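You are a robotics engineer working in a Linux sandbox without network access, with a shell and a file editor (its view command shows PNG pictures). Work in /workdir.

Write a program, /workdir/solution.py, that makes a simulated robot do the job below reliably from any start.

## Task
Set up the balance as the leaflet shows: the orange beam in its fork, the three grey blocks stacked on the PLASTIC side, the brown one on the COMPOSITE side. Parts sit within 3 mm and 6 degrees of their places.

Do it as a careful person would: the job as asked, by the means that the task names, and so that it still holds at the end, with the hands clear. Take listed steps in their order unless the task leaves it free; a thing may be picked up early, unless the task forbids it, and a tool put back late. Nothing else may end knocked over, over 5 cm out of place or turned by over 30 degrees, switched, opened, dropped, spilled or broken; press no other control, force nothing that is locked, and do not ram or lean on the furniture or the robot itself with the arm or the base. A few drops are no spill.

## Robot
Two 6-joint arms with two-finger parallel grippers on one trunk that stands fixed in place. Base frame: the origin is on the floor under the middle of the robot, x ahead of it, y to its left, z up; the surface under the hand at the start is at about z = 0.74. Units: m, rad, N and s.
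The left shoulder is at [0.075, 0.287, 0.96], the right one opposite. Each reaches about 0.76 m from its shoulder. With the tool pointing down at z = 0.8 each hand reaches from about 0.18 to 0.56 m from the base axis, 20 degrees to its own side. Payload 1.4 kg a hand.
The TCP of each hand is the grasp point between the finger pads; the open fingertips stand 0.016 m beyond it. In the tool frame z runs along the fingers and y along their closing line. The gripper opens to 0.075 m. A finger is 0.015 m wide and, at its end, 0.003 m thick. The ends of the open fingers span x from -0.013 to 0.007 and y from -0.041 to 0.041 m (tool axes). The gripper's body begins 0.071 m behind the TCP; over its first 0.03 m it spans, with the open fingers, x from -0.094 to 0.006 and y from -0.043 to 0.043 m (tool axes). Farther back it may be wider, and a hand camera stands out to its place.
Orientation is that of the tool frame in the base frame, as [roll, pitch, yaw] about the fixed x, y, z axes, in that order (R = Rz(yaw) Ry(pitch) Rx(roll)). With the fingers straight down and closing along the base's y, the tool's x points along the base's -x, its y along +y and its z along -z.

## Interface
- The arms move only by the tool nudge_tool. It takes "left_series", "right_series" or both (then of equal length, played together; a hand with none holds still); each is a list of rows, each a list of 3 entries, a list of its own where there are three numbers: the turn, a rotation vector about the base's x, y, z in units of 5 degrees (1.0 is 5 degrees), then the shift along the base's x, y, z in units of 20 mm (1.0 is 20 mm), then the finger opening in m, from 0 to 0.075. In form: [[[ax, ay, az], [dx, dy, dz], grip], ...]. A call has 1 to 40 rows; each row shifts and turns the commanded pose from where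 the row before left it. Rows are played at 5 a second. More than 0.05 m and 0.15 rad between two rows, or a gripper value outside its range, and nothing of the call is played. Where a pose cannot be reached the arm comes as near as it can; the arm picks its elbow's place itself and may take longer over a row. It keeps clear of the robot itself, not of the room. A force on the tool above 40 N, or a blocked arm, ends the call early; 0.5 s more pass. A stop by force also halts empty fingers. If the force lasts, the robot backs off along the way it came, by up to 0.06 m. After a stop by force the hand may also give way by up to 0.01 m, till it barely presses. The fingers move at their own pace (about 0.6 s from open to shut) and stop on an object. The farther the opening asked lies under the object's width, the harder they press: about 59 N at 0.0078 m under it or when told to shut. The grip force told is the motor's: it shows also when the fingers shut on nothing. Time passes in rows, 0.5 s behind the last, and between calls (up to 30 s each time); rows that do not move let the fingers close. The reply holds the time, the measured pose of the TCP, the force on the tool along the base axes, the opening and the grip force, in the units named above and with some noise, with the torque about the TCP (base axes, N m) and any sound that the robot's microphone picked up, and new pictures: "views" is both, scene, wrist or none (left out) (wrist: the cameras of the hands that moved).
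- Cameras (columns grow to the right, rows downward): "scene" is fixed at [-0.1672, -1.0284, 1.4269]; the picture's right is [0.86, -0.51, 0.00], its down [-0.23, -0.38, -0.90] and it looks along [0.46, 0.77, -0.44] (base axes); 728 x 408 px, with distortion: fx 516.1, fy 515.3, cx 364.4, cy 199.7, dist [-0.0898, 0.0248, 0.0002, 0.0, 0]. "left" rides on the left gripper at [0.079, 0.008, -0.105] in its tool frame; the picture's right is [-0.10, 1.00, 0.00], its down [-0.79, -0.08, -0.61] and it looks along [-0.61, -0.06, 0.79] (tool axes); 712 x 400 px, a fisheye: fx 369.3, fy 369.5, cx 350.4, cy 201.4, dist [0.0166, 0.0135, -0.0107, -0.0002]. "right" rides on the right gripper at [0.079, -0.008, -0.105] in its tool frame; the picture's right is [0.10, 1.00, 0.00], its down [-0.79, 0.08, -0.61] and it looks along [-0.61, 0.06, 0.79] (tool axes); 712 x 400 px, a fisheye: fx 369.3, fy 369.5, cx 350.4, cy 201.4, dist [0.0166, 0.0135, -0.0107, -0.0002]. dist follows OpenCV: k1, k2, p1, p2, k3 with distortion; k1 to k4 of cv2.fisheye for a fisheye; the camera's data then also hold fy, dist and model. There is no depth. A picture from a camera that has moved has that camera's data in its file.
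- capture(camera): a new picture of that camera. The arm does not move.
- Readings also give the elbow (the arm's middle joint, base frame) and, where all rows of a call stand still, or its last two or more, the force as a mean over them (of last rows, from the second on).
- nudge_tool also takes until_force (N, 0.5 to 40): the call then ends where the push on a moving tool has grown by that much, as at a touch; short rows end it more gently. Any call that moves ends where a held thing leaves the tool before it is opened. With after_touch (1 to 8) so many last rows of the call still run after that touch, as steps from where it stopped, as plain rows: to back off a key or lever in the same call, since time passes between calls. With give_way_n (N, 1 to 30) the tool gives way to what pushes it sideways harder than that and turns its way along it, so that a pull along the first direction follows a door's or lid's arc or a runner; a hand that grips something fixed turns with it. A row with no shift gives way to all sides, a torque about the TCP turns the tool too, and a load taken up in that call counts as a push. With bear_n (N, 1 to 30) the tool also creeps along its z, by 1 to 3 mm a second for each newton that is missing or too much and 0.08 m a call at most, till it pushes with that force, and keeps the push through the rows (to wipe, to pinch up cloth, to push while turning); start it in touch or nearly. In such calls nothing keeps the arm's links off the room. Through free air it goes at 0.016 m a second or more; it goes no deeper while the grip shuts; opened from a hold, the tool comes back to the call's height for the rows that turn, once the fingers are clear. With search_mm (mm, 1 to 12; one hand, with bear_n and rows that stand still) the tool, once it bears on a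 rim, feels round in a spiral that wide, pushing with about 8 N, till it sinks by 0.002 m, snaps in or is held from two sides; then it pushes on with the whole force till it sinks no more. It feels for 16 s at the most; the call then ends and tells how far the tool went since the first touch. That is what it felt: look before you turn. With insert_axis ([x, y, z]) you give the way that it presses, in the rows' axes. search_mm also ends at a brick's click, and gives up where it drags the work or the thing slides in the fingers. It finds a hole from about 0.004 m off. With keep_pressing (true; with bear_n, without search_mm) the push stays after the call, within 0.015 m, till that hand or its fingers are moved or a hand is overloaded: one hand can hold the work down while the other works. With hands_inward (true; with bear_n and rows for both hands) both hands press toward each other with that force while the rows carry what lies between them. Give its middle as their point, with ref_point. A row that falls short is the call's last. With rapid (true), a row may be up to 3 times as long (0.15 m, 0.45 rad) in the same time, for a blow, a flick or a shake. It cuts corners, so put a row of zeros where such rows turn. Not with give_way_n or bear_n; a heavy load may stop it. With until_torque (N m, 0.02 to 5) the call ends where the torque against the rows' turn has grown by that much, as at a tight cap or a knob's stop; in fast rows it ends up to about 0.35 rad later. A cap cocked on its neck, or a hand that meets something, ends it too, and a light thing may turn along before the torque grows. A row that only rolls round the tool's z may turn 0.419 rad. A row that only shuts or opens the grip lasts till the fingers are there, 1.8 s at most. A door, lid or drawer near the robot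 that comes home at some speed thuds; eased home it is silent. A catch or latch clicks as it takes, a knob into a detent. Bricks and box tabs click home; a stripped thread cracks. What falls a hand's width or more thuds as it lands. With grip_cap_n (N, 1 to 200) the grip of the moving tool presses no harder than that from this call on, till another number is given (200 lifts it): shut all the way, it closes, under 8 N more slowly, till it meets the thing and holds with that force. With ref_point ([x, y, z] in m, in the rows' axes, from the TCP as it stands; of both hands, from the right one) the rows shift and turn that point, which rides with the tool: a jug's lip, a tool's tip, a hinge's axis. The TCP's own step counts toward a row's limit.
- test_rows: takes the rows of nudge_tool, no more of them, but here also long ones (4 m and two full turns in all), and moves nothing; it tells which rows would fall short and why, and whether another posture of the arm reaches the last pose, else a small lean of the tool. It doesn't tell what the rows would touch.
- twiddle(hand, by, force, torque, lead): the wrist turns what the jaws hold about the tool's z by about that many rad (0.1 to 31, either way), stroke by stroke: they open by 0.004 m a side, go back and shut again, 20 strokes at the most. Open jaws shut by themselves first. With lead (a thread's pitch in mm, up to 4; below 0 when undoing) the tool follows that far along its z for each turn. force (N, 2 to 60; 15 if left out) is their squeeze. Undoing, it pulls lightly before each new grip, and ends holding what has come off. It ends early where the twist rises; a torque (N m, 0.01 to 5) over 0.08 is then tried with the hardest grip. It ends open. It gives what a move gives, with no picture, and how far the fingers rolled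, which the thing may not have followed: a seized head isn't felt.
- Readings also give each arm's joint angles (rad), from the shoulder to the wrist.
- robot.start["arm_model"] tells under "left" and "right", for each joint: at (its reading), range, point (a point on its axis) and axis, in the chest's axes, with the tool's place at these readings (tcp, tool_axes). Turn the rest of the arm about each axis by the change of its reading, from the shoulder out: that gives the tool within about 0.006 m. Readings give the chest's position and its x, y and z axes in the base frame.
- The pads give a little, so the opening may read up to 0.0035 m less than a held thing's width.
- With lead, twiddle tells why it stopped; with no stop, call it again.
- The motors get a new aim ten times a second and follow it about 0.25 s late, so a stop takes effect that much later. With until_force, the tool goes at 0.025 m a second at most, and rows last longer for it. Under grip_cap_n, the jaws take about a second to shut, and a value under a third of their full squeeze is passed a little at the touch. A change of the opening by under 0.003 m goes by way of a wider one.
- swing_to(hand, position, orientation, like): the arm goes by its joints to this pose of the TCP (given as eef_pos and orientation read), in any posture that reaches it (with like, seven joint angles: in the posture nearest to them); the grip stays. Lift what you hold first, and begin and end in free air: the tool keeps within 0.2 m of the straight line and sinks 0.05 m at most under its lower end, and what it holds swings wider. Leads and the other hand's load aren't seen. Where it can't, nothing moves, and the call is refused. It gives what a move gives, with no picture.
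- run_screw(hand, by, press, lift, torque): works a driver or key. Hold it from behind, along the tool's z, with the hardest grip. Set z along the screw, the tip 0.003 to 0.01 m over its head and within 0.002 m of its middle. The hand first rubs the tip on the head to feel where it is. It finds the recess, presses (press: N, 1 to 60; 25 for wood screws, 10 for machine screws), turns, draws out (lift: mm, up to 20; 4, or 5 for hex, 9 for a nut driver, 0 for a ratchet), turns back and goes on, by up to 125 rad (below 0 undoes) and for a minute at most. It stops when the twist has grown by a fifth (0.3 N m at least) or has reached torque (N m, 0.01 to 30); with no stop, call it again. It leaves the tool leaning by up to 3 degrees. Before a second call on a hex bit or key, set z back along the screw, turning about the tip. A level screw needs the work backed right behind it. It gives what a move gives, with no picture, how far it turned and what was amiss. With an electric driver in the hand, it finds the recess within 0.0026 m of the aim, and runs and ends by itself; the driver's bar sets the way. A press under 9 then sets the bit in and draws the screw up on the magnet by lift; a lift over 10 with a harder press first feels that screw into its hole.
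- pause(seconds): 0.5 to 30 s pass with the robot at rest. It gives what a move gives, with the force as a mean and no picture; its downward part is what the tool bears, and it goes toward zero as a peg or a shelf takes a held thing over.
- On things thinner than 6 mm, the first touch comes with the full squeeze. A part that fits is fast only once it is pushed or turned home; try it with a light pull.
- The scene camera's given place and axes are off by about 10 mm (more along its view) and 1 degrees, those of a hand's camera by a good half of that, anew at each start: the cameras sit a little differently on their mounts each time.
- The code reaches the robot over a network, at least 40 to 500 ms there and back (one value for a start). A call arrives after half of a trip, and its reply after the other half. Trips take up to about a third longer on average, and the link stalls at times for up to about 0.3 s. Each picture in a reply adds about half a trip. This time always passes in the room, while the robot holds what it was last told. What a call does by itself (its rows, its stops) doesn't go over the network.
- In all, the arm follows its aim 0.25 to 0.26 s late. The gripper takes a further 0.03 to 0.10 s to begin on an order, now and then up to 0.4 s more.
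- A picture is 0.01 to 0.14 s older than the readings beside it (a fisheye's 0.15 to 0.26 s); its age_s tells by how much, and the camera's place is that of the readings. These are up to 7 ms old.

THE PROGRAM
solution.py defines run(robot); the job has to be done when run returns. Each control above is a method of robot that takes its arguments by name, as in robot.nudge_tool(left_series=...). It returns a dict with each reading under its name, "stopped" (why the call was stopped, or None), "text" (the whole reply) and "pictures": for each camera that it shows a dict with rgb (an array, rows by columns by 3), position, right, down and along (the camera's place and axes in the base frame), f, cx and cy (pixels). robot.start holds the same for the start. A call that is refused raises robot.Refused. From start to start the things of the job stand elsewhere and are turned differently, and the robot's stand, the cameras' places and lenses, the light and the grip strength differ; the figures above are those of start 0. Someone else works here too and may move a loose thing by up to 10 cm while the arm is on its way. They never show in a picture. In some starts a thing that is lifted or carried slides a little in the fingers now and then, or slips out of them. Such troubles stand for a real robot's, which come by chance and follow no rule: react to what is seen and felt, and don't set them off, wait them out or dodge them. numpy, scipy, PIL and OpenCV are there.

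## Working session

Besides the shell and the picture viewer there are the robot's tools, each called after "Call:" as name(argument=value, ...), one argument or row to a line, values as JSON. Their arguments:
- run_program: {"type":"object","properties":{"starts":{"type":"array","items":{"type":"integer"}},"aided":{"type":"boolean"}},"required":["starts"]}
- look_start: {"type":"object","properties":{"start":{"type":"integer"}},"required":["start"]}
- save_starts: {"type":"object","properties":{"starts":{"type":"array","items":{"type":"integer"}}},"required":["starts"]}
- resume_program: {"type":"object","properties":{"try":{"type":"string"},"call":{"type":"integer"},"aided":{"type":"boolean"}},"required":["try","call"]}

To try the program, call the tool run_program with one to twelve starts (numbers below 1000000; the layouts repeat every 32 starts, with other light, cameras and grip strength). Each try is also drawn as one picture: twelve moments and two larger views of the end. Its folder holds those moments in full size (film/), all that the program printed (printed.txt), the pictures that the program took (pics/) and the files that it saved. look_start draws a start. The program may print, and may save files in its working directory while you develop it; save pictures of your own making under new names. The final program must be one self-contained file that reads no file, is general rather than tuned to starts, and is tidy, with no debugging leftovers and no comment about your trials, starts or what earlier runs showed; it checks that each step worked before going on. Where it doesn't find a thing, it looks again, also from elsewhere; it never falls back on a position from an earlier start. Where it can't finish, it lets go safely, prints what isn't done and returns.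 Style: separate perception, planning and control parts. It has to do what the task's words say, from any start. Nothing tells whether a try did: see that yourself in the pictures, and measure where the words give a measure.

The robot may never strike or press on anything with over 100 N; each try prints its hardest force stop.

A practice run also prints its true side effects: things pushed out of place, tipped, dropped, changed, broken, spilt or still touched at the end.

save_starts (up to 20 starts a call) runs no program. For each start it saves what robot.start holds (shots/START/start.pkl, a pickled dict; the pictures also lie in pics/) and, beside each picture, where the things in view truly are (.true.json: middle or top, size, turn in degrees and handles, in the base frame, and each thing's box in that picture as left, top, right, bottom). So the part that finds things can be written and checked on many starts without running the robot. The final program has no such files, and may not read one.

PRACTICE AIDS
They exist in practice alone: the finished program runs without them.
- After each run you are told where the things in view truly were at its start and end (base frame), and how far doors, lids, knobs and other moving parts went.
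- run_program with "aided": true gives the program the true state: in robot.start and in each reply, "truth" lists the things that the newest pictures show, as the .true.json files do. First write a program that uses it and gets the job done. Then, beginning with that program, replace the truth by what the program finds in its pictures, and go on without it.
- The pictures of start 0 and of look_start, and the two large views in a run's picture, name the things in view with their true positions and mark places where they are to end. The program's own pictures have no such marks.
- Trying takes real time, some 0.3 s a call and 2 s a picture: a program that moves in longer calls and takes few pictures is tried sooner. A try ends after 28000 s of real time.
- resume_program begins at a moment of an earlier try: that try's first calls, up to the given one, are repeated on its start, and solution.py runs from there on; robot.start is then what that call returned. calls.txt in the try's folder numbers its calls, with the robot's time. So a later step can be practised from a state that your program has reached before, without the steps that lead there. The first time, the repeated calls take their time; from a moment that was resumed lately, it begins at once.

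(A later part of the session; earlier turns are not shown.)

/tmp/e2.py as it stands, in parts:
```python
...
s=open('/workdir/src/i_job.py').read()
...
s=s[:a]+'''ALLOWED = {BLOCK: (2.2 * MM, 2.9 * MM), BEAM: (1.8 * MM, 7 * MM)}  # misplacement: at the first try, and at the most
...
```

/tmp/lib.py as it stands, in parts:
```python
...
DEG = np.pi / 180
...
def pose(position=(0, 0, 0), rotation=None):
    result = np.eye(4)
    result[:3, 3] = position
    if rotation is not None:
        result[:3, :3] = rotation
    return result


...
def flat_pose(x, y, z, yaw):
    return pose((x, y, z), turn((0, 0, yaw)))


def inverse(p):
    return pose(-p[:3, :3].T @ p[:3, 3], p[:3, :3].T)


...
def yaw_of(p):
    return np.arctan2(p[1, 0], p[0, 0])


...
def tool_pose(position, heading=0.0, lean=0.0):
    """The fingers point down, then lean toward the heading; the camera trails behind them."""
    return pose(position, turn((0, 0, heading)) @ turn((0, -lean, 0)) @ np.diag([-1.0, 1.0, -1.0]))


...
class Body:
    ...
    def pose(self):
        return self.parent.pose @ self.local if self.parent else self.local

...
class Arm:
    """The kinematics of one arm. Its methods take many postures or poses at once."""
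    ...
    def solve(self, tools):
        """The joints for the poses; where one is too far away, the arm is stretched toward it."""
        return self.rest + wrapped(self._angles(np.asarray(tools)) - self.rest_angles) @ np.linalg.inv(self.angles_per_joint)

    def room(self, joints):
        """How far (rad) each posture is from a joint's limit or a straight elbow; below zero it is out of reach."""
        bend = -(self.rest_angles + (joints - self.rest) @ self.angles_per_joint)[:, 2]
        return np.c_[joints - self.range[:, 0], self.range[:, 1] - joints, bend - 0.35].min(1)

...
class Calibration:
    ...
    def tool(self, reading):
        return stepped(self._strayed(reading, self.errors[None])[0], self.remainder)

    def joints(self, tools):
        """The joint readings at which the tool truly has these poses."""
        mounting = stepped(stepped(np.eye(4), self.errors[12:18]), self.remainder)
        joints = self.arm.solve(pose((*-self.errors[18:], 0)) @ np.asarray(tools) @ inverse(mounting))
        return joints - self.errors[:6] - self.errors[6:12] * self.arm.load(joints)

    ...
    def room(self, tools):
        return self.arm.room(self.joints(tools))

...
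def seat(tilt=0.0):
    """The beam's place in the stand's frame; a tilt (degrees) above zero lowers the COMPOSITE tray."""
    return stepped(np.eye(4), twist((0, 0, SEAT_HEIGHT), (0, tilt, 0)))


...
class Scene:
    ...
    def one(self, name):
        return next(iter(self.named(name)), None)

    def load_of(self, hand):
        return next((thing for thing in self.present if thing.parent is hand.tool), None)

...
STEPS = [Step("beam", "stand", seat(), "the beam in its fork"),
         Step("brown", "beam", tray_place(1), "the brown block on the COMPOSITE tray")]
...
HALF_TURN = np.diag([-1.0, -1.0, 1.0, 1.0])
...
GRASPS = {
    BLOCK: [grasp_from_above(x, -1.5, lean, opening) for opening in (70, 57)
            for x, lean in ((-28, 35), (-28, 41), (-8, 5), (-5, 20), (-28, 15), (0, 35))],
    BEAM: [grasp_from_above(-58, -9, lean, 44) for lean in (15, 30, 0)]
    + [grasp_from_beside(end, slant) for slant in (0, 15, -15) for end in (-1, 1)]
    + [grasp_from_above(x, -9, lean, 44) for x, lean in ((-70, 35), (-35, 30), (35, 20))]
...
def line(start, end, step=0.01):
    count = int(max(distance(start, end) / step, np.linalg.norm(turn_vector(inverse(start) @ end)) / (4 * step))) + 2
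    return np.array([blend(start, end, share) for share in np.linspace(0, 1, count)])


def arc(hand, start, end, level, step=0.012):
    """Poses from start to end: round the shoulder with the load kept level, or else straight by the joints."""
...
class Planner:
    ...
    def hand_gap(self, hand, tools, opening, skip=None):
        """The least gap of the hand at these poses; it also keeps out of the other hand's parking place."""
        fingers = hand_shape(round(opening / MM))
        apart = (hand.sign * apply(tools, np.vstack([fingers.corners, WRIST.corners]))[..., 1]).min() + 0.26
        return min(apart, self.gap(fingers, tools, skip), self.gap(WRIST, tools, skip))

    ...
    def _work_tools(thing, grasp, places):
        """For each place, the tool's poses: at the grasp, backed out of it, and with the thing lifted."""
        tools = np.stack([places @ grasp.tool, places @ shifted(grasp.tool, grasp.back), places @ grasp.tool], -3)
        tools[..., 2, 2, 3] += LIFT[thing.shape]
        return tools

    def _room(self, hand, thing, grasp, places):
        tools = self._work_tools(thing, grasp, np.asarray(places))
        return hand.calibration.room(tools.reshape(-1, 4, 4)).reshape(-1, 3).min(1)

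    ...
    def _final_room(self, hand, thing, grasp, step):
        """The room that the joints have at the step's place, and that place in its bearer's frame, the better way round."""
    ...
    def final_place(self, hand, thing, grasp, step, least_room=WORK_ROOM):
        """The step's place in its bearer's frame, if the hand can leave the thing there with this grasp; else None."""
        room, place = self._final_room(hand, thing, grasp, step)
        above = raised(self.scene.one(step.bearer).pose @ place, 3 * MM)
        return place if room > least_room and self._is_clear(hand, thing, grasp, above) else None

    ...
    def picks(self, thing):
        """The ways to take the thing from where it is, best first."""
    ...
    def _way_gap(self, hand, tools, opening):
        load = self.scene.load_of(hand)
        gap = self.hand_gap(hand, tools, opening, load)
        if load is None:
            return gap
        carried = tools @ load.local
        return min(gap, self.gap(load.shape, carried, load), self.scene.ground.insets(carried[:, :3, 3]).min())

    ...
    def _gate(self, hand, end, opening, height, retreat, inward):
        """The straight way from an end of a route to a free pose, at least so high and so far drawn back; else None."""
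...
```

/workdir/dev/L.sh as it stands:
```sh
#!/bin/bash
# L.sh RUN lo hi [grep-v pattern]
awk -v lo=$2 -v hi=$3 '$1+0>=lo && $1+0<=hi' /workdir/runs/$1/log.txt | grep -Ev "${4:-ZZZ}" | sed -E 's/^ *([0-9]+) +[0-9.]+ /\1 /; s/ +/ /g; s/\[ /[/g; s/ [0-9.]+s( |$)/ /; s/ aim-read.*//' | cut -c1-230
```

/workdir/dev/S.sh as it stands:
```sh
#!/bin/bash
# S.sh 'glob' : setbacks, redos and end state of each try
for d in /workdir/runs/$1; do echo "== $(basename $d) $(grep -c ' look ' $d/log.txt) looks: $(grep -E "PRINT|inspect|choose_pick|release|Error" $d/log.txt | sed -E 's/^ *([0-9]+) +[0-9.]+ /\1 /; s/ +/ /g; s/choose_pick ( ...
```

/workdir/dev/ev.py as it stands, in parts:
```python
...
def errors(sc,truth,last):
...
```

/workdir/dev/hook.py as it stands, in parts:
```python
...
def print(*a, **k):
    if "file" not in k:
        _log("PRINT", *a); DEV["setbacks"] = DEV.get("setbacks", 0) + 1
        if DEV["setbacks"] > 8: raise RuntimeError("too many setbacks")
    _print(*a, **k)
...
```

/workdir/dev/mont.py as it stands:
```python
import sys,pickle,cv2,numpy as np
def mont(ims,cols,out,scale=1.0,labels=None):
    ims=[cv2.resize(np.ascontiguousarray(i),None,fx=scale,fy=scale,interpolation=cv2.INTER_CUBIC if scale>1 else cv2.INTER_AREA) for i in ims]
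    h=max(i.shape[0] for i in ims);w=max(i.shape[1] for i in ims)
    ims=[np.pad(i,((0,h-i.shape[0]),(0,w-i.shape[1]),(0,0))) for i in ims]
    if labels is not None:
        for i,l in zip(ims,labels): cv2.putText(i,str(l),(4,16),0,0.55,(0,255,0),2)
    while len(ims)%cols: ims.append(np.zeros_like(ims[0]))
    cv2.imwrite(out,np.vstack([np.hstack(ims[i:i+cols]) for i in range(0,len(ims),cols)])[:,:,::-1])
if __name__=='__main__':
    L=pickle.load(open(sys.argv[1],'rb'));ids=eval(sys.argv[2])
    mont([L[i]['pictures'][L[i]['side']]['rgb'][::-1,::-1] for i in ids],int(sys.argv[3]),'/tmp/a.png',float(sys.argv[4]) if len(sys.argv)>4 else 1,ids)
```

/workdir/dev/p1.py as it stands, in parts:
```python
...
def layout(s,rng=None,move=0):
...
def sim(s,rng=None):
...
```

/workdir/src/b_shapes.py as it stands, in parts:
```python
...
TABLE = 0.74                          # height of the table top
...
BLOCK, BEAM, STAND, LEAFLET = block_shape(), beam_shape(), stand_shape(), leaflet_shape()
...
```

```bash
cd /workdir/dev && export OMP_NUM_THREADS=1 && (python p1.py "[0,8,13,14]" 100 & python p1.py "[1,2,3,4,5]" 100; wait); cat dbg.py
```

```text
0 l0 NOPICK l0 l1 l0 [155, 59, 145, 97] 14
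1 l4 r0 l0 r0>l0 r0>l0 [155, 63, 59, 40, 62, 32, 72] 20
8 l0 r0 l0s l0!! r2>l0 [155, 62, 145, 32, 145] 20
2 l4 r0 l0 l0 r0>l0 [155, 47, 59, 62, 32, 72] 14
3 l1 r0s r0 r0s l2>r0 [155, 195, 145, 145, 32, 145] 21
4 l9 r0 r1 r0 l0 [155, 63, 145, 195, 97] 19
13 l0!! r2>l0!! l0!! l0!! r2>l0!! [155, 75, 145, 145, 145, 33, 145] 51
5 l9 r0 l0 r0 l0 [155, 75, 145, 195, 145] 17
14 l1 r0 l0 r1 r1s! [155, 55, 59, 145] 14
import sys,pickle,glob,os,time
sys.path.insert(0,'/workdir/dev')
from mont import mont
import numpy as np,cv2
np.set_printoptions(precision=2,suppress=True,linewidth=200)
G={}
def load(upto='z'):
    names=[n for n in sorted(os.listdir('/workdir/src')) if n[0]<=upto]
    src=''.join(open(f'/workdir/src/{n}').read() for n in names);open('/tmp/lib.py','w').write(src)
    exec(compile(src,'/tmp/lib.py','exec'),G);return G
def overlay(view,bodies,z=2,crop=None,gamma=0.8,reach=2):
    im=cv2.resize(np.clip(255*(view.rgb.clip(0)/255.)**gamma,0,255).astype(np.uint8),None,fx=z,fy=z,interpolation=cv2.INTER_CUBIC);U=[]
    for b in bodies:
        idx,_,u,n,_=G['visible_edges'](view,b,bodies);lk=b.shape.look[idx]
        if not len(idx): continue
        f,w=view.edges(u,n,lk,reach);ok=((w>0)&(np.abs(f)<1)).any(1)
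        u=(u+.5)*z-.5
        if crop is b or (isinstance(crop,list) and b in crop): U.append(u)
        for p,ok in zip(u,ok): cv2.circle(im,(int(p[0]*16),int(p[1]*16)),int(6+3*z),(0,255,0) if ok else (255,0,255),-1,cv2.LINE_AA,4)
    if U:
        U=np.vstack(U);a=np.maximum(U.min(0)-20,0).astype(int);b=(U.max(0)+20).astype(int);im=im[a[1]:b[1],a[0]:b[0]]
    return im[::-1,::-1]
def campose(pic):
    from scipy.spatial.transform import Rotation
    M=np.eye(4);M[:3,:3]=Rotation.from_matrix(np.array([pic['right'],pic['down'],pic['along']]).T).as_matrix();M[:3,3]=pic['position'];return M
def toolpose(r,side):
    from scipy.spatial.transform import Rotation
    M=np.eye(4);M[:3,:3]=Rotation.from_euler('xyz',r[side+'_orientation']).as_matrix();M[:3,3]=r[side+'_eef_pos'];return M
def mmdeg(t): return np.r_[t[:3]*1e3,np.degrees(t[3:])]
```

```bash
cd /workdir/dev && export OMP_NUM_THREADS=1 && cat > p6.py <<'E'
from p1 import *
import p1
_route=Planner.route
def route(s,hand,goal,opening,hover=0.0):
    r=_route(s,hand,goal,opening,hover)
    load=s.scene.load_of(hand)
    hi=r is not None and load is not None and (r[1]@load.local)[:,2,3].mean()+load.shape.low[2]-TABLE>0.13
    if r is None or hi:
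        ends=np.array([hand.tool.pose,goal])
        print('FAIL' if r is None else 'HIGH',hand.side,load and load.name,ends[:,:3,3]*1e3,'room',hand.calibration.room(ends),'gap',[round(s._way_gap(hand,e[None],opening)*1e3) for e in ends], 'head',[round(np.degrees(np.arctan2(-e[1,0],-e[0,0]))) for e in ends])
        if r is not None: print('   via',r[1][0][:3,3]*1e3,r[1][-1][:3,3]*1e3)
        for rise in (0,0.03,0.05,0.08,0.12,0.17):
            height=ends[:,2,3].min()+rise
            for ret,inw in ((0,False),(0.04,False),(0.1,False),(0.1,True)):
                g=[s._gate(hand,ends[k],opening,max(height,ends[k,2,3]+hover*k),ret,inw) for k in (0,1)]
                t=f'   rise {rise} ret {ret} {inw} '+' '.join('None' if x is None else str(x[-1][:3,3]*1e3) for x in g)
                if g[0] is not None and g[1] is not None:
                    for lv in (True,False):
                        a=arc(hand,g[0][-1],g[1][-1],lv);t+=f' room {hand.calibration.room(a).min():.2f} gap {s._way_gap(hand,a,opening)*1e3:.0f}'
                print(t)
    return r
Planner.route=route
sim(int(sys.argv[1]),np.random.default_rng(int(sys.argv[1])+100))
E
python p6.py 13 | head -60
```

```text
FAIL left None [[ 290.    390.   1000.  ]
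 [ 391.26  361.47  861.88]] room [0.03 0.79] gap [30, 18] head [0, -10]
   rise 0 ret 0 False None [391.26 361.47 911.88]
   rise 0 ret 0.04 False None [351.87 368.42 911.88]
   rise 0 ret 0.1 False None None
   rise 0 ret 0.1 True None None
   rise 0.03 ret 0 False None [391.26 361.47 911.88]
   rise 0.03 ret 0.04 False None [351.87 368.42 911.88]
   rise 0.03 ret 0.1 False None None
   rise 0.03 ret 0.1 True None None
   rise 0.05 ret 0 False None [391.26 361.47 911.88]
   rise 0.05 ret 0.04 False None [351.87 368.42 911.88]
   rise 0.05 ret 0.1 False None None
   rise 0.05 ret 0.1 True None None
   rise 0.08 ret 0 False None [391.26 361.47 941.88]
   rise 0.08 ret 0.04 False None [351.87 368.42 941.88]
   rise 0.08 ret 0.1 False None [292.78 378.84 941.88]
   rise 0.08 ret 0.1 True None [292.94 343.24 941.88]
   rise 0.12 ret 0 False None [391.26 361.47 981.88]
   rise 0.12 ret 0.04 False None [351.87 368.42 981.88]
   rise 0.12 ret 0.1 False None [292.78 378.84 981.88]
   rise 0.12 ret 0.1 True None [292.94 343.24 981.88]
   rise 0.17 ret 0 False None [ 391.26  361.47 1031.88]
   rise 0.17 ret 0.04 False None [ 351.87  368.42 1031.88]
   rise 0.17 ret 0.1 False None [ 292.78  378.84 1031.88]
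   rise 0.17 ret 0.1 True None [ 292.94  343.24 1031.88]
HIGH left beam [[406.03 358.87 854.88]
 [477.    96.83 880.88]] room [0.8  0.33] gap [30, 10] head [-10, -90]
   via [406.03 358.87 974.88] [423.07 123.13 974.88]
   rise 0 ret 0 False [406.03 358.87 854.88] [477.    96.83 895.88] room 0.27 gap 1 room 0.27 gap 5
   rise 0 ret 0.04 False [366.64 365.81 854.88] None
   rise 0 ret 0.1 False None None
   rise 0 ret 0.1 True None [387.12 140.66 895.88]
   rise 0.03 ret 0 False [406.03 358.87 884.88] [477.    96.83 895.88] room 0.27 gap 1 room 0.27 gap 4
   rise 0.03 ret 0.04 False [366.64 365.81 884.88] None
   rise 0.03 ret 0.1 False None None
   rise 0.03 ret 0.1 True None [387.12 140.66 895.88]
   rise 0.05 ret 0 False [406.03 358.87 904.88] [477.    96.83 904.88] room 0.23 gap 1 room 0.23 gap 4
   rise 0.05 ret 0.04 False [366.64 365.81 904.88] None
   rise 0.05 ret 0.1 False None None
   rise 0.05 ret 0.1 True None [387.12 140.66 904.88]
   rise 0.08 ret 0 False [406.03 358.87 934.88] [477.    96.83 934.88] room 0.11 gap 3 room 0.11 gap 7
   rise 0.08 ret 0.04 False [366.64 365.81 934.88] None
   rise 0.08 ret 0.1 False [307.55 376.23 934.88] None
   rise 0.08 ret 0.1 True [307.45 342.11 934.88] [387.12 140.66 934.88] room 0.34 gap 3 room 0.34 gap 4
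   rise 0.12 ret 0 False [406.03 358.87 974.88] None
   rise 0.12 ret 0.04 False [366.64 365.81 974.88] None
   rise 0.12 ret 0.1 False [307.55 376.23 974.88] None
   rise 0.12 ret 0.1 True [307.45 342.11 974.88] [387.12 140.66 974.88] room 0.18 gap 30 room 0.18 gap 30
   rise 0.17 ret 0 False [ 406.03  358.87 1024.88] None
   rise 0.17 ret 0.04 False [ 366.64  365.81 1024.88] None
   rise 0.17 ret 0.1 False [ 307.55  376.23 1024.88] None
   rise 0.17 ret 0.1 True [ 307.45  342.11 1024.88] None
FAIL left None [[ 477.    111.83  887.88]
 [ 290.    390.   1000.  ]] room [0.31 0.03] gap [18, 30] head [-90, 0]
   rise 0 ret 0 False [477.   171.83 887.88] None
   rise 0 ret 0.04 False [477.   151.83 887.88] None
   rise 0 ret 0.1 False [477.   211.83 887.88] None
   rise 0 ret 0.1 True [385.86 152.99 887.88] None
   rise 0.03 ret 0 False [477.   111.83 917.88] NoneTraceback (most recent call last):
  File "/workdir/dev/p6.py", line 23, in <module>
    sim(int(sys.argv[1]),np.random.default_rng(int(sys.argv[1])+100))
    ~~~^^^^^^^^^^^^^^^^^^^^^^^^^^^^^^^^^^^^^^^^^^^^^^^^^^^^^^^^^^^^^^
  File "/workdir/dev/p1.py", line 36, in sim
    txt+=f'{h.side[0]}{gi}'+('s' if abs(tu[0,1])>.01 else '')+go(t.pose@shifted(g.tool,g.back),g.opening,0.05)
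                                                              ~~^^^^^^^^^^^^^^^^^^^^^^^^^^^^^^^^^^^^^^^^^^^^^^
  File "/workdir/dev/p1.py", line 33, in go
    r=P.route(h,T,op,hov);h.tool.local=T
  File "/workdir/dev/p6.py", line 20, in route
    print(t)
    ~~~~~^^^
BrokenPipeError: [Errno 32] Broken pipe
```

```bash
cd /workdir/dev && export OMP_NUM_THREADS=1 && cat > /tmp/x.py <<'E'
import sys;sys.path.insert(0,'/workdir/dev')
from p1 import *
sc,H=layout(0,np.random.default_rng(100));P=Planner(sc,H)
for t in sc.things: print(t.name,t.pose[:3,3]*1e3,np.degrees(yaw_of(t.pose)))
a=Arm(pickle.load(open('/workdir/shots/0/start.pkl','rb')),'left')
for x,y,z in((.29,.39,1.0),(.31,.39,1.0),(.33,.39,1.0),(.31,.39,.98),(.31,.25,1.0),(.31,.1,1.0)): print(x,y,z,a.room(a.solve([tool_pose((x,y,z))])),a.solve([tool_pose((x,y,z))]))
print(a.range.T)
b=sc.one('beam');b.parent=sc.one('stand');b.local=seat()
t=sc.one('brown')
for pk in P.picks(t):
    print(pk.hand.side,[g is pk.grasp for g in GRASPS[BLOCK]].index(True),round(np.degrees(yaw_of(pk.turned))),P._final_room(*pk[:3],STEPS[1])[0],P.final_place(*pk[:3],STEPS[1]) is not None)
for h in H:
  for g in GRASPS[BLOCK]:
    print(h.side,P._final_room(h,t,g,STEPS[1])[0],P.final_place(h,t,g,STEPS[1]) is not None)
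E
python /tmp/x.py
```

```text
stand [527. 140. 740.] -90.0
leaflet [ 551.5 -245.   740. ] -90.0
beam [529. 431. 812.] -164.0
grey [392.  15. 750.] 115.0
grey [ 405. -225.  750.] -67.0
grey [386. 178. 750.] 16.0
brown [ 431. -350.  750.] -132.0
0.29 0.39 1.0 [0.14] [[-0.32  0.06  1.68  1.4   1.57 -0.32]]
0.31 0.39 1.0 [0.13] [[-0.3   0.14  1.6   1.41  1.57 -0.3 ]]
0.33 0.39 1.0 [0.12] [[-0.28  0.21  1.51  1.42  1.57 -0.28]]
0.31 0.39 0.98 [0.21] [[-0.3   0.13  1.68  1.33  1.57 -0.3 ]]
0.31 0.25 1.0 [0.14] [[0.17 0.1  1.64 1.4  1.57 0.17]]
0.31 0.1 1.0 [0.08] [[0.6  0.33 1.36 1.45 1.57 0.6 ]]
[[-2.58 -1.54  0.03 -1.54  0.03 -2.06]
 [ 3.02  2.06  3.05  1.54  3.11  2.06]]
left 0.7358340847979882 True
left 0.8931689909608905 True
left -0.3646700535942379 False
left -0.23497827097998958 False
left -0.2682213237462906 False
left 0.5678607704822934 False
left 0.7358340847979882 True
left 0.8931689909608905 True
left -0.3646700535942379 False
left -0.23497827097998958 False
left -0.2682213237462906 False
left 0.5678607704822934 False
right 0.5334913494908903 True
right 0.7067923418682825 True
right -0.34815307256638695 False
right -0.34823914915728615 False
right -0.34821019146297927 False
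right 0.3204325131355983 False
right 0.5334913494908903 True
right 0.7067923418682825 True
right -0.34815307256638695 False
right -0.34823914915728615 False
right -0.34821019146297927 False
right 0.3204325131355983 False
```

```bash
cd /workdir/dev && export OMP_NUM_THREADS=1 && cat > /tmp/x.py <<'E'
import sys;sys.path.insert(0,'/workdir/dev')
from p1 import *
sc,H=layout(0,np.random.default_rng(100));P=Planner(sc,H)
b=sc.one('beam');b.parent=sc.one('stand');b.local=seat()
thing=sc.one('brown');h=H[1]
print(H[1].calibration.errors[:6]/DEG)
for skew in (0,14,-14,28,-28):
  for gi,grasp in enumerate(GRASPS[BLOCK][:6]):
    pivot = pose(grasp.tool[:3, 3]);o=[]
    for half in (np.eye(4), HALF_TURN):
        place=thing.pose@half @ pivot @ flat_pose(0, 0, 0, skew * DEG) @ inverse(pivot)
        at,back,lifted=P._work_tools(thing,grasp,place)
        T=np.vstack([line(at, back), line(at, lifted)])
        o.append(f"{P._room(h,thing,grasp,[place])[0]:.2f} gap {P.hand_gap(h,T,grasp.opening,thing)*1e3:.0f} {h.calibration.joints([at])[0]}")
    print(skew,gi,o)
E
python /tmp/x.py; cat /workdir/shots/0/pics/000_scene.true.json | head -60 | tr -d ' \n' | cut -c1-1500
```

```text
[-1.19 -1.12 -0.18 -1.38  3.03 -0.72]
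0 0 ['-0.46 gap -0 [0.11 1.03 1.24 1.38 1.92 2.5 ]', '0.90 gap -77 [-0.28  0.54  2.16  0.22  0.98 -1.04]']
0 1 ['-0.53 gap -0 [0.14 1.15 1.07 1.54 1.97 2.57]', '0.82 gap -81 [-0.33  0.54  2.2   0.15  0.87 -1.07]']
0 2 ['-0.16 gap 7 [-0.11  0.65  1.9   0.68  1.59  2.19]', '0.75 gap -21 [-0.    0.74  1.73  0.67  1.45 -0.85]']
0 3 ['-0.28 gap 8 [-0.02  0.77  1.68  0.96  1.78  2.31]', '0.96 gap -43 [-0.1   0.62  1.94  0.43  1.24 -0.92]']
0 4 ['-0.28 gap 8 [-0.    0.77  1.67  0.91  1.71  2.31]', '0.91 gap -51 [-0.11  0.62  1.94  0.49  1.31 -0.94]']
0 5 ['-0.42 gap 8 [0.06 0.95 1.4  1.28 1.94 2.46]', '0.94 gap -56 [-0.2   0.57  2.11  0.2   1.   -0.96]']
14 0 ['-0.24 gap 8 [0.13 0.96 1.37 1.22 2.01 2.27]', '0.67 gap -98 [-0.29  0.6   2.03  0.44  0.93 -1.34]']
14 1 ['-0.32 gap 8 [0.16 1.05 1.24 1.36 2.07 2.35]', '0.61 gap -103 [-0.34  0.61  2.05  0.43  0.82 -1.39]']
14 2 ['0.09 gap 6 [-0.12  0.66  1.88  0.67  1.59  1.93]', '0.74 gap -32 [ 0.01  0.73  1.76  0.68  1.45 -1.08]']
14 3 ['-0.04 gap 8 [-0.01  0.74  1.72  0.87  1.82  2.06]', '0.85 gap -61 [-0.1   0.64  1.9   0.53  1.2  -1.17]']
14 4 ['-0.04 gap 8 [-0.    0.75  1.7   0.85  1.75  2.06]', '0.83 gap -65 [-0.11  0.63  1.92  0.56  1.28 -1.19]']
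14 5 ['-0.20 gap 8 [0.08 0.88 1.52 1.12 2.02 2.22]', '0.75 gap -77 [-0.22  0.63  1.99  0.42  0.94 -1.26]']
-14 0 ['-0.66 gap -0 [0.08 1.1  1.13 1.5  1.81 2.71]', '0.80 gap -46 [-0.25  0.49  2.26  0.03  1.07 -0.76]']
-14 1 ['-0.71 gap -0 [0.11 1.23 0.91 1.69 1.85 2.75]', '0.72 gap -50 [-0.3   0.49  2.33 -0.1   0.97 -0.77]']
-14 2 ['-0.41 gap 9 [-0.1   0.64  1.93  0.68  1.57  2.45]', '0.76 gap 1 [-0.02  0.75  1.71  0.67  1.47 -0.62]']
-14 3 ['-0.51 gap 8 [-0.02  0.79  1.64  1.03  1.72  2.55]', '1.05 gap -16 [-0.1   0.6   1.98  0.35  1.29 -0.67]']
-14 4 ['-0.52 gap 8 [-0.    0.78  1.66  0.96  1.67  2.56]', '0.97 gap -27 [-0.12  0.61  1.96  0.44  1.35 -0.7 ]']
-14 5 ['-0.62 gap -0 [0.04 1.01 1.3  1.4  1.84 2.67]', '0.84 gap -26 [-0.18  0.53  2.21  0.02  1.1  -0.68]']
28 0 ['0.00 gap 8 [0.14 0.88 1.52 1.03 2.08 2.02]', '0.37 gap -106 [-0.29  0.67  1.9   0.67  0.92 -1.64]']
28 1 ['-0.07 gap 8 [0.18 0.94 1.43 1.13 2.16 2.1 ]', '0.30 gap -113 [-0.34  0.7   1.88  0.71  0.82 -1.71]']
28 2 ['0.34 gap 9 [-0.13  0.68  1.84  0.66  1.59  1.68]', '0.71 gap -36 [ 0.02  0.71  1.79  0.68  1.44 -1.32]']
28 3 ['0.21 gap 8 [-0.01  0.71  1.77  0.77  1.85  1.81]', '0.59 gap -67 [-0.1   0.67  1.85  0.64  1.18 -1.43]']
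28 4 ['0.21 gap 8 [-0.01  0.74  1.72  0.78  1.76  1.81]', '0.58 gap -69 [-0.11  0.64  1.9   0.63  1.27 -1.44]']
28 5 ['0.05 gap 8 [0.1  0.8  1.66 0.93 2.09 1.96]', '0.46 gap -87 [-0.22  0.7   1.85  0.65  0.92 -1.56]']
-28 0 ['-0.85 gap -0 [0.06 1.14 1.04 1.58 1.7  2.9 ]', '0.71 gap -8 [-0.22  0.46  2.33 -0.12  1.19 -0.49]']
-28 1 ['-0.87 gap -0 [0.07 1.3  0.77 1.8  1.72 2.93]', '0.61 gap -11 [-0.26  0.46  2.43 -0.29  1.12 -0.49]']
-28 2 ['-0.67 gap 9 [-0.08  0.63  1.94  0.69  1.56  2.71]', '0.77 gap 9 [-0.04  0.76  1.7   0.67  1.48 -0.39]']
-28 3 ['-0.73 gap 8 [-0.03  0.81  1.61  1.08  1.65  2.78]', '1.02 gap 8 [-0.09  0.59  2.01  0.29  1.36 -0.42]']
-28 4 ['-0.75 gap 8 [0.   0.79 1.64 0.99 1.62 2.8 ]', '1.02 gap 5 [-0.12  0.6   1.97  0.39  1.39 -0.46]']
-28 5 ['-0.81 gap -0 [0.01 1.05 1.22 1.49 1.73 2.86]', '0.76 gap 8 [-0.15  0.5   2.28 -0.12  1.23 -0.42]']
{"time_s":0.0,"things":[{"name":"orangebeam","centre":[0.529,0.431,0.781],"size":[0.303,0.098,0.083],"yaw":-164.0,"tilt":0,"foot_top_z":[0.74,0.823],"box":[295,144,330,186]},{"name":"plasticblock","centre":[0.392,0.015,0.75],"size":[0.045,0.09,0.02],"yaw":25.0,"tilt":0,"foot_top_z":[0.74,0.76],"box":[331,218,369,240]},{"name":"plasticblock","centre":[0.405,-0.225,0.75],"size":[0.045,0.09,0.02],"yaw":-157.0,"tilt":0,"foot_top_z":[0.74,0.76],"box":[383,258,427,287]},{"name":"plasticblock","centre":[0.386,0.178,0.75],"size":[0.045,0.09,0.02],"yaw":-74.0,"tilt":0,"foot_top_z":[0.74,0.76],"box":[303,195,338,215]},{"name":"compositeblock","centre":[0.431,-0.35,0.75],"size":[0.045,0.09,0.02],"yaw":138.0,"tilt":0,"foot_top_z":[0.74,0.76],"box":[435,281,460,312]},{"name":"balanceleaflet","centre":[0.646,-0.245,0.873],"size":[0.42,0.193,0.265],"yaw":-90.0,"tilt":0,"foot_top_z":[0.74,1.005],"box":[410,122,596,288]},{"name":"balancestand","centre":[0.527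,0.14,0.796],"size":[0.32,0.11,0.112],"yaw":-90.0,"tilt":0,"foot_top_z":[0.74,0.852],"box":[329,167,414,229]}]}
```

```bash
cd /workdir && dev/S.sh '017_start0'; dev/L.sh 017_start0 0 400 | grep -E "choose_pick|waiting"
```

```text
== 017_start0 66 looks:  18l0be+ 42r1br_ 62r0br+ 86l0gr+ 114l0gr+ 137l0gr+ 163?gr
18 choose_pick left beam at [503.8 471.7 812. ] grasp 0 turned 0 
42 waiting_place [442.1 -303.2 750. ] 0 
42 choose_pick right brown at [436.5 -313.4 750. ] grasp 1 turned -166 
53 waiting_place [442.1 -303.2 750. ] 0 
62 choose_pick right brown at [442. -303.3 750. ] grasp 0 turned 0 
86 choose_pick left grey at [371.4 213.1 750. ] grasp 0 turned 0 
114 choose_pick left grey at [382.4 51. 750.1] grasp 0 turned 180 
137 choose_pick left grey at [404.1 -185.8 750. ] grasp 0 turned 180 
```

View /workdir/start0/pics/000_scene.png

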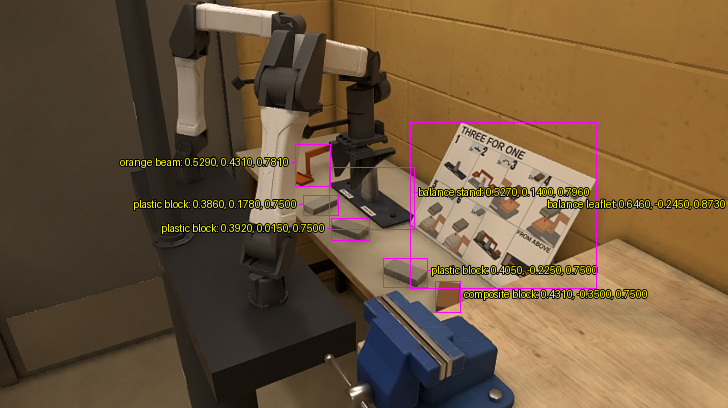

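```bash
cd /workdir && ls runs | tail -30; ls runs/018_start20; cat runs/018_start20/printed.txt | tail -20
```

```text
014_start2
015_start1
015_start2
015_start3
015_start4
015_start5
016_start0
016_start1
016_start10
016_start13
016_start2
016_start24
016_start3
016_start5
017_start0
017_start1
017_start10
017_start13
017_start2
017_start24
017_start3
017_start5
018_start12
018_start18
018_start20
018_start23
018_start4
018_start7
018_start8
018_start9
calls.txt
dev.pkl
film
film.png
log.txt
pics
printed.txt
solution.py
Setback: the right arm was stopped (stopped in row 13 (right hand): the held thing left the tool; the commanded pose is now the measured one).
Setback: the left arm was stopped (stopped in row 9 (left hand): the arm was blocked; the commanded pose is now the measured one).
Setback: the left arm was stopped (stopped in row 8 (left hand): the arm was blocked; the commanded pose is now the measured one).
Setback: the left arm was stopped (stopped in row 8 (left hand): the arm was blocked; the commanded pose is now the measured one).
Setback: the left arm was stopped (stopped in row 8 (left hand): the arm was blocked; the commanded pose is now the measured one).
Setback: the left arm was stopped (stopped in row 8 (left hand): the arm was blocked; the commanded pose is now the measured one).
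Setback: the left arm was stopped (stopped in row 8 (left hand): the arm was blocked; the commanded pose is now the measured one).
Not done: the brown block on the COMPOSITE tray.
ution.py", line 1634, in run
    Job(robot).work()
    ~~~~~~~~~~~~~~~^^
  File "solution.py", line 1630, in work
    print(f"Not done: {step.words}.")
    ~~~~~^^^^^^^^^^^^^^^^^^^^^^^^^^^^
  File "solution.py", line 1647, in print
    if DEV["setbacks"] > 8: raise RuntimeError("too many setbacks")
                            ^^^^^^^^^^^^^^^^^^^^^^^^^^^^^^^^^^^^^^^
RuntimeError: too many setbacks

calls 1664 time 4930.4 placed 1
```

```bash
cd /workdir && cat dev/tr.py; for r in 016_start24 017_start24 018_start4 018_start20; do echo == $r; dev/S.sh $r | cut -c1-400; grep -n "left the tool" runs/$r/log.txt | grep PRINT | cut -c1-120; done
```

```text
import pickle,sys
d=pickle.load(open(f'/workdir/runs/{sys.argv[1]}/dev.pkl','rb'))
lo,hi=int(sys.argv[2]),int(sys.argv[3])
for o in d['obs']:
    if lo<=o['n']<=hi and o['truth']:
        print(o['n'],' | '.join(f"{t['name'][:14]} {[round(1e3*x) for x in t.get('centre',t.get('top',[]))]} {t.get('yaw')} {t.get('tilt')}" for t in o['truth'] if any(k in t['name'] for k in (sys.argv[4:] or ['']))))
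== 016_start24
== 016_start24 124 looks:  18l12be+ 51?1  51r0br+ 80?1  80r0br+ 117?1  117r0br 145 ! brown would not go to its place. 165 ! brown would not go to its place.+ 185?2  185l0gr 216 ! grey would not go to its place. 233 ! grey would not go to its place. 251 ! grey would not go to its place. 268 ! grey would not go to its place. 285 ! grey would not go to its place. 302 ! grey would not go to its place.
== 017_start24
== 017_start24 85 looks:  18l12be 29 ! left SLIP 35l12be+ 72r0br 83 ! right SLIP 86r0br+ 111l0gr 126 ! left SLIP 131l0gr+ 156l0gr+ 178r0gr_ 201l0gr+ 233?gr
33:  29   85.2 PRINT Setback: the left arm was stopped (stopped in row 11 (left hand): the held thing left the tool; the
105:  83  192.6 PRINT Setback: the right arm was stopped (stopped in row 8 (right hand): the held thing left the tool; t
165: 126  291.9 PRINT Setback: the left arm was stopped (stopped in row 9 (left hand): the held thing left the tool; the
== 018_start4
== 018_start4 90 looks:  18l0be_ 40l9be+ 68r0br+ 99l0gr 112 ! left SLIP 118l0gr+ 152r0gr 168 ! right SLIP 171?gr 175r0gr+ 203r9gr+ 249?gr
147: 112  256.7 PRINT Setback: the left arm was stopped (stopped in row 10 (left hand): the held thing left the tool; th
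223: 168  373.6 PRINT Setback: the right arm was stopped (stopped in row 8 (right hand): the held thing left the tool; t
== 018_start20
== 018_start20 739 looks:  18l3be+ 45r0br 57 ! right SLIP 68 ! left arm was stopped (stopped in row 9 (left hand): the arm was blocked; the commanded pose is now the measured one). 207 ! left arm was stopped (stopped in row 8 (left hand): the arm was blocked; the commanded pose is now the measured one). 656 ! left arm was stopped (stopped in row 8 (left hand): the arm was blocked; the commanded po
72:  57  167.3 PRINT Setback: the right arm was stopped (stopped in row 13 (right hand): the held thing left the tool; t
```

```bash
cd /workdir && python dev/tr.py 017_start24 26 36 beam; python dev/tr.py 017_start24 80 86 compos; python dev/tr.py 017_start24 122 131 plastic; python dev/tr.py 018_start4 108 118 plastic;  python dev/tr.py 018_start4 164 175 plastic; dev/L.sh 018_start4 150 176 "move|align"
```

```text
28 orange beam [517, 421, 814] 121.0 0
33 orange beam [513, 428, 781] 117.0 0
35 orange beam [513, 428, 781] 117.0 0
81 composite bloc [415, -284, 750] -12.0 0
86 composite bloc [418, -286, 750] -11.0 0
122 plastic block [461, -151, 750] 34.0 0 | plastic block [486, -460, 750] 102.0 0 | plastic block [436, 40, 750] 133.0 0
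125 plastic block [461, -151, 750] 34.0 0 | plastic block [486, -460, 750] 102.0 0 | plastic block [436, 41, 773] 133.0 1
129 plastic block [461, -151, 750] 34.0 0 | plastic block [486, -460, 750] 102.0 0 | plastic block [419, 30, 750] 136.0 0
131 plastic block [461, -151, 750] 34.0 0 | plastic block [486, -460, 750] 102.0 0 | plastic block [419, 30, 750] 136.0 0
108 plastic block [405, -239, 750] -25.0 0 | plastic block [391, -462, 750] -80.0 0 | plastic block [373, -8, 750] -148.0 0
111 plastic block [405, -239, 750] -25.0 0 | plastic block [391, -462, 750] -80.0 0 | plastic block [374, -8, 775] -148.0 0
115 plastic block [405, -239, 750] -25.0 0 | plastic block [391, -462, 750] -80.0 0 | plastic block [337, 31, 750] -155.0 0
118 plastic block [405, -239, 750] -25.0 0 | plastic block [391, -462, 750] -80.0 0 | plastic block [337, 31, 750] -155.0 0
164 plastic block [405, -239, 750] -25.0 0 | plastic block [391, -462, 750] -80.0 0 | plastic block [526, 68, 789] -90.0 4
167 plastic block [406, -238, 773] -26.0 0 | plastic block [391, -462, 750] -80.0 0 | plastic block [526, 68, 789] -90.0 4
171 plastic block [401, -249, 750] -22.0 0 | plastic block [391, -462, 750] -80.0 0 | plastic block [526, 68, 789] -90.0 4
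173 plastic block [401, -249, 750] -22.0 0 | plastic block [391, -462, 750] -80.0 0 | plastic block [526, 68, 789] -90.0 4
175 plastic block [401, -249, 750] -22.0 0 | plastic block [391, -462, 750] -80.0 0 | plastic block [526, 68, 789] -90.0 4
150 let_go 69.7 
152 look l [0.8 -0.4 0.3 -0.1 0. 0.1] st:0.98/404 be:0.98/301 br:1.00/57 gr:1.00/118 | beam [0.1 -0.6 0.3 -0. 3.7 -0.3]
152 review 3 placed be[0.1 -0.6 0.3 -0. 3.7 -0.3] br[-0.1 0.6 0. 0. 0. 1. ] gr[-0.7 -0.3 -0.2 0. -0.1 -0.4] 
152 fetch grey block 2 on the PLASTIC tray
152 choose_pick right grey at [336.3 -239.1 750. ] grasp 0 turned 0 
152 route [440.4 54.6 842.3] [440.4 54.6 842.3] [289.4 398.5 999.4] -> [289.4 398.5 999.4] 
153 route [202.5 -371.2 997.6] [202.5 -371.2 997.6] [311.6 -279.9 856.8] -> [311.6 -279.9 806.8] 
156 look r [1. -0.7 -2.3 0. 0.3 0. ] st:0.94/410 be:0.98/286 br:0.98/93 gr:0.98/108 gr:0.96/85 | beam [1. -0.7 0.5 -0. 3.6 -0.4]
158 look r [0.2 -1.3 2.8 0.1 -0.3 -0.1] st:0.97/401 be:0.97/264 br:0.96/52 gr:0.98/142 gr:1.00/85 | beam [0.2 -0.4 -0. 0.1 3.8 -0.3]
160 look r [0.1 0.4 0.8 -0.2 -0.1 -0.1] st:0.96/399 be:0.98/265 br:0.98/55 gr:1.00/142 gr:1.00/83 | beam [0.3 -0.5 0.1 0.3 3.8 -0.3]
162 look r [-0.5 -0.2 -1.1 0.1 0.2 0.2] st:0.94/330 be:0.76/177 gr:0.96/142 gr:1.00/42 | beam [-0.1 -0.1 -0.1 0.2 3.8 -0.3]
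164 look r [-0. 0.1 0.1 -0. -0. -0.1] st:0.91/327 be:0.76/178 gr:0.97/142 gr:1.00/42 | beam [-0.1 -0.2 -0.2 0.2 3.8 -0.3]
164 take right grey 
165 shut 43.7 
167 look r [-0.4 -0.1 0.4 -0.1 0.2 0. ] st:0.87/283 be:0.82/192 br:0.98/46 gr:0.91/118 gr:1.00/83 | beam [-0.6 -0.1 -0.2 -0.1 3.7 -0.2] inhand [-0. -0.3 0.8 -0.7 -0.2 -0.7]
167 deliver right grey block 2 on the PLASTIC tray
167 route [320.8 -265.6 788.1] [320.8 -265.6 908.1] [460.4 53.5 908.1] -> [460.4 53.5 847.1] 
168 REPLY stopped in row 8 (right hand): the held thing left the tool; the commanded pose is now the measured one ['stopped in row 8 (right hand): the held thing left the tool; the commanded pose is now the measured one']
168 PRINT Setback: the right arm was stopped (stopped in row 8 (right hand): the held thing left the tool; the commanded pose is now the measured one).
168 recover
171 look r [1.4 0.8 -1.3 0.1 -0.1 0. ] st:0.97/266 be:1.00/209 br:0.99/123 | beam [0.1 -0.4 0.1 0.2 3.8 -0.2]
171 inspect grey
171 route [317.6 -266.5 898.4] [317.6 -266.5 898.4] [426.8 -1.4 926.5] -> [426.8 -1.4 926.5] 
171 route [317.6 -266.5 898.4] [317.6 -266.5 898.4] [426.8 -1.4 926.5] -> [426.8 -1.4 926.5] 
173 look r [-0.3 -0.1 -0.5 0.3 -0. -0.2] st:0.99/119 be:0.99/149 gr:1.00/99 | beam [0.6 -0.3 -0. 0.1 4. -0.1]
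173 review 3 placed be[0.6 -0.3 -0. 0.1 4. -0.1] br[-1.3 -0.1 0.1 0.1 -0.2 -0.5] gr[-1.1 -0.2 0. 0.1 -0. -0.5] 
173 search
173 route [424.9 -3.4 925.7] [424.9 -3.4 925.7] [321.2 -243.3 900. ] -> [321.2 -243.3 900. ] 
173 route [424.9 -3.4 925.7] [424.9 -3.4 925.7] [321.2 -243.3 900. ] -> [321.2 -243.3 900. ] 
175 look r [-1.7 -0.2 1.8 -0.3 -0.1 -0. ] st:0.92/305 be:0.94/126 gr:1.00/45 gr:0.95/84 gr:0.99/153 | beam [0.4 -0.3 -0. -0.1 3.9 -0.1]
175 fetch grey block 2 on the PLASTIC tray
175 choose_pick right grey at [330.7 -247.3 749.9] grasp 0 turned 0 
175 route [324.9 -243. 898.6] [324.9 -243. 898.6] [307.7 -289. 856.7] -> [307.7 -289. 806.7] 
```

```bash
cd /workdir && export OMP_NUM_THREADS=1 && python dev/rp.py 018_start20 "[60,62,64,66,71,56]" p 2>&1 | tail -3; dev/L.sh 018_start20 50 75 "move|align"
```

```text
51 look r [0.1 0.3 -0.1 -0.1 -0.3 -0. ] br:1.00/142 gr:1.00/186 gr:1.00/84 
53 look r [0.4 0.1 0.3 0.1 -0. -0.1] br:1.00/138 gr:0.99/180 gr:0.99/163 
53 take right brown 
54 shut 43.9 
56 look r [0.6 0. 0.9 0.2 0.4 -0.1] br:1.00/110 gr:0.99/186 gr:1.00/121 inhand [0.1 -0.2 0.8 -0.5 -0.2 0.1]
56 deliver right the brown block on the COMPOSITE tray
56 route [549.9 -465.9 785.6] [549.9 -465.9 905.6] [617.6 -222.1 905.6] -> [617.6 -222.1 818.6] 
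57 REPLY stopped in row 13 (right hand): the held thing left the tool; the commanded pose is now the measured one ['stopped in row 13 (right hand): the held thing left the tool; the commanded pose is now the measured one']
57 PRINT Setback: the right arm was stopped (stopped in row 13 (right hand): the held thing left the tool; the commanded pose is now the measured one).
57 recover
60 look r [0.3 1.4 0.2 0. -0.1 -0.1] be:1.00/135 le:0.93/149 | beam [0.2 -0.6 0.1 0.3 0.6 -1.3]
60 review 1 placed be[0.2 -0.6 0.1 0.3 0.6 -1.3] 
60 search
60 route [552. -462.7 952.2] [552. -462.7 952.2] [527.1 -453.6 888.3] -> [527.1 -453.6 888.3] 
60 route [552. -462.7 952.2] [552. -462.7 952.2] [527.1 -453.6 888.3] -> [527.1 -453.6 888.3] 
62 look r [0.5 -1.1 -0.4 -0.4 -0.3 0.2] st:0.95/63 be:0.99/164 gr:0.99/186 gr?:0.35/60 | beam [-0.5 -1.5 0.3 0.2 0.6 -0.4]
62 route [525.1 -455.1 888.6] [525.1 -455.1 888.6] [525.3 -486.3 888.3] -> [525.3 -486.3 888.3] 
62 route [525.1 -455.1 888.6] [525.1 -455.1 888.6] [525.3 -486.3 888.3] -> [525.3 -486.3 888.3] 
64 look r [0.7 -2.4 -0.8 0.4 -0.2 -0.2] st:0.88/393 gr:1.00/142 be:0.98/398 gr:1.00/64 gr?LOST:0.40/182 | beam [0. -1.5 -0.2 -0. -0.1 -0.7]
64 route [524.9 -488.3 888.5] [524.9 -488.3 888.5] [545. -426.2 888.3] -> [545. -426.2 888.3] 
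64 route [524.9 -488.3 888.5] [524.9 -488.3 888.5] [545. -426.2 888.3] -> [545. -426.2 888.3] 
66 look r [-0.4 1.6 0.5 -0.4 0.4 0.2] gr:0.99/186 
66 route [546.2 -426.3 886.8] [546.2 -426.3 886.8] [314.7 -427.8 998.2] -> [314.7 -427.8 998.2] 
67 survey 
68 REPLY stopped in row 9 (left hand): the arm was blocked; the commanded pose is now the measured one ['the left forearm leant on something, up to 10 N', 'stops so far: 1', 'stopped in row 9 (left hand): the arm was blocked; the 
68 PRINT Setback: the left arm was stopped (stopped in row 9 (left hand): the arm was blocked; the commanded pose is now the measured one).
68 recover
68 search
68 route [315. -427.8 999.2] [315. -427.8 999.2] [527.1 -453.6 888.3] -> [527.1 -453.6 888.3] 
68 route [355.4 462.2 1003.6] [355.4 462.2 1003.6] [312.9 355.6 1004.7] -> [312.9 355.6 1004.7] 
69 REPLY None ['stops so far: 1']
69 route [315. -427.8 999.2] [315. -427.8 999.2] [527.1 -453.6 888.3] -> [527.1 -453.6 888.3] 
70 REPLY None ['stops so far: 1']
71 look r [0.4 0.3 -0.2 0.1 -0.3 -0.1] st:1.00/53 be:0.99/159 gr:0.98/186 | beam [-0.4 -1.6 0.4 0.2 0.6 -0.4]
71 route [528.9 -453.4 886. ] [528.9 -453.4 886. ] [525.3 -486.3 888.3] -> [525.3 -486.3 888.3] 
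71 route [528.9 -453.4 886. ] [528.9 -453.4 886. ] [525.3 -486.3 888.3] -> [525.3 -486.3 888.3] 
72 REPLY None ['stops so far: 1']
73 look r [-0. -1.7 0.1 0.1 -0. -0.1] st:0.90/392 gr:1.00/142 be:0.98/396 gr:1.00/71 | beam [0.1 -1.6 -0.2 0. -0.1 -0.7]
73 route [528.3 -487.1 887.3] [528.3 -487.1 887.3] [545. -426.2 888.3] -> [545. -426.2 888.3] 
73 route [528.3 -487.1 887.3] [528.3 -487.1 887.3] [545. -426.2 888.3] -> [545. -426.2 888.3] 
74 REPLY None ['stops so far: 1']
75 look r [-0. 1.1 0.3 -0.1 0.2 0.1] gr:0.97/186 
75 route [545.6 -426.8 888.1] [545.6 -426.8 888.1] [504.2 -384.4 900. ] -> [504.2 -384.4 900. ] 
75 route [545.6 -426.8 888.1] [545.6 -426.8 888.1] [504.2 -384.4 900. ] -> [504.2 -384.4 900. ] 
```

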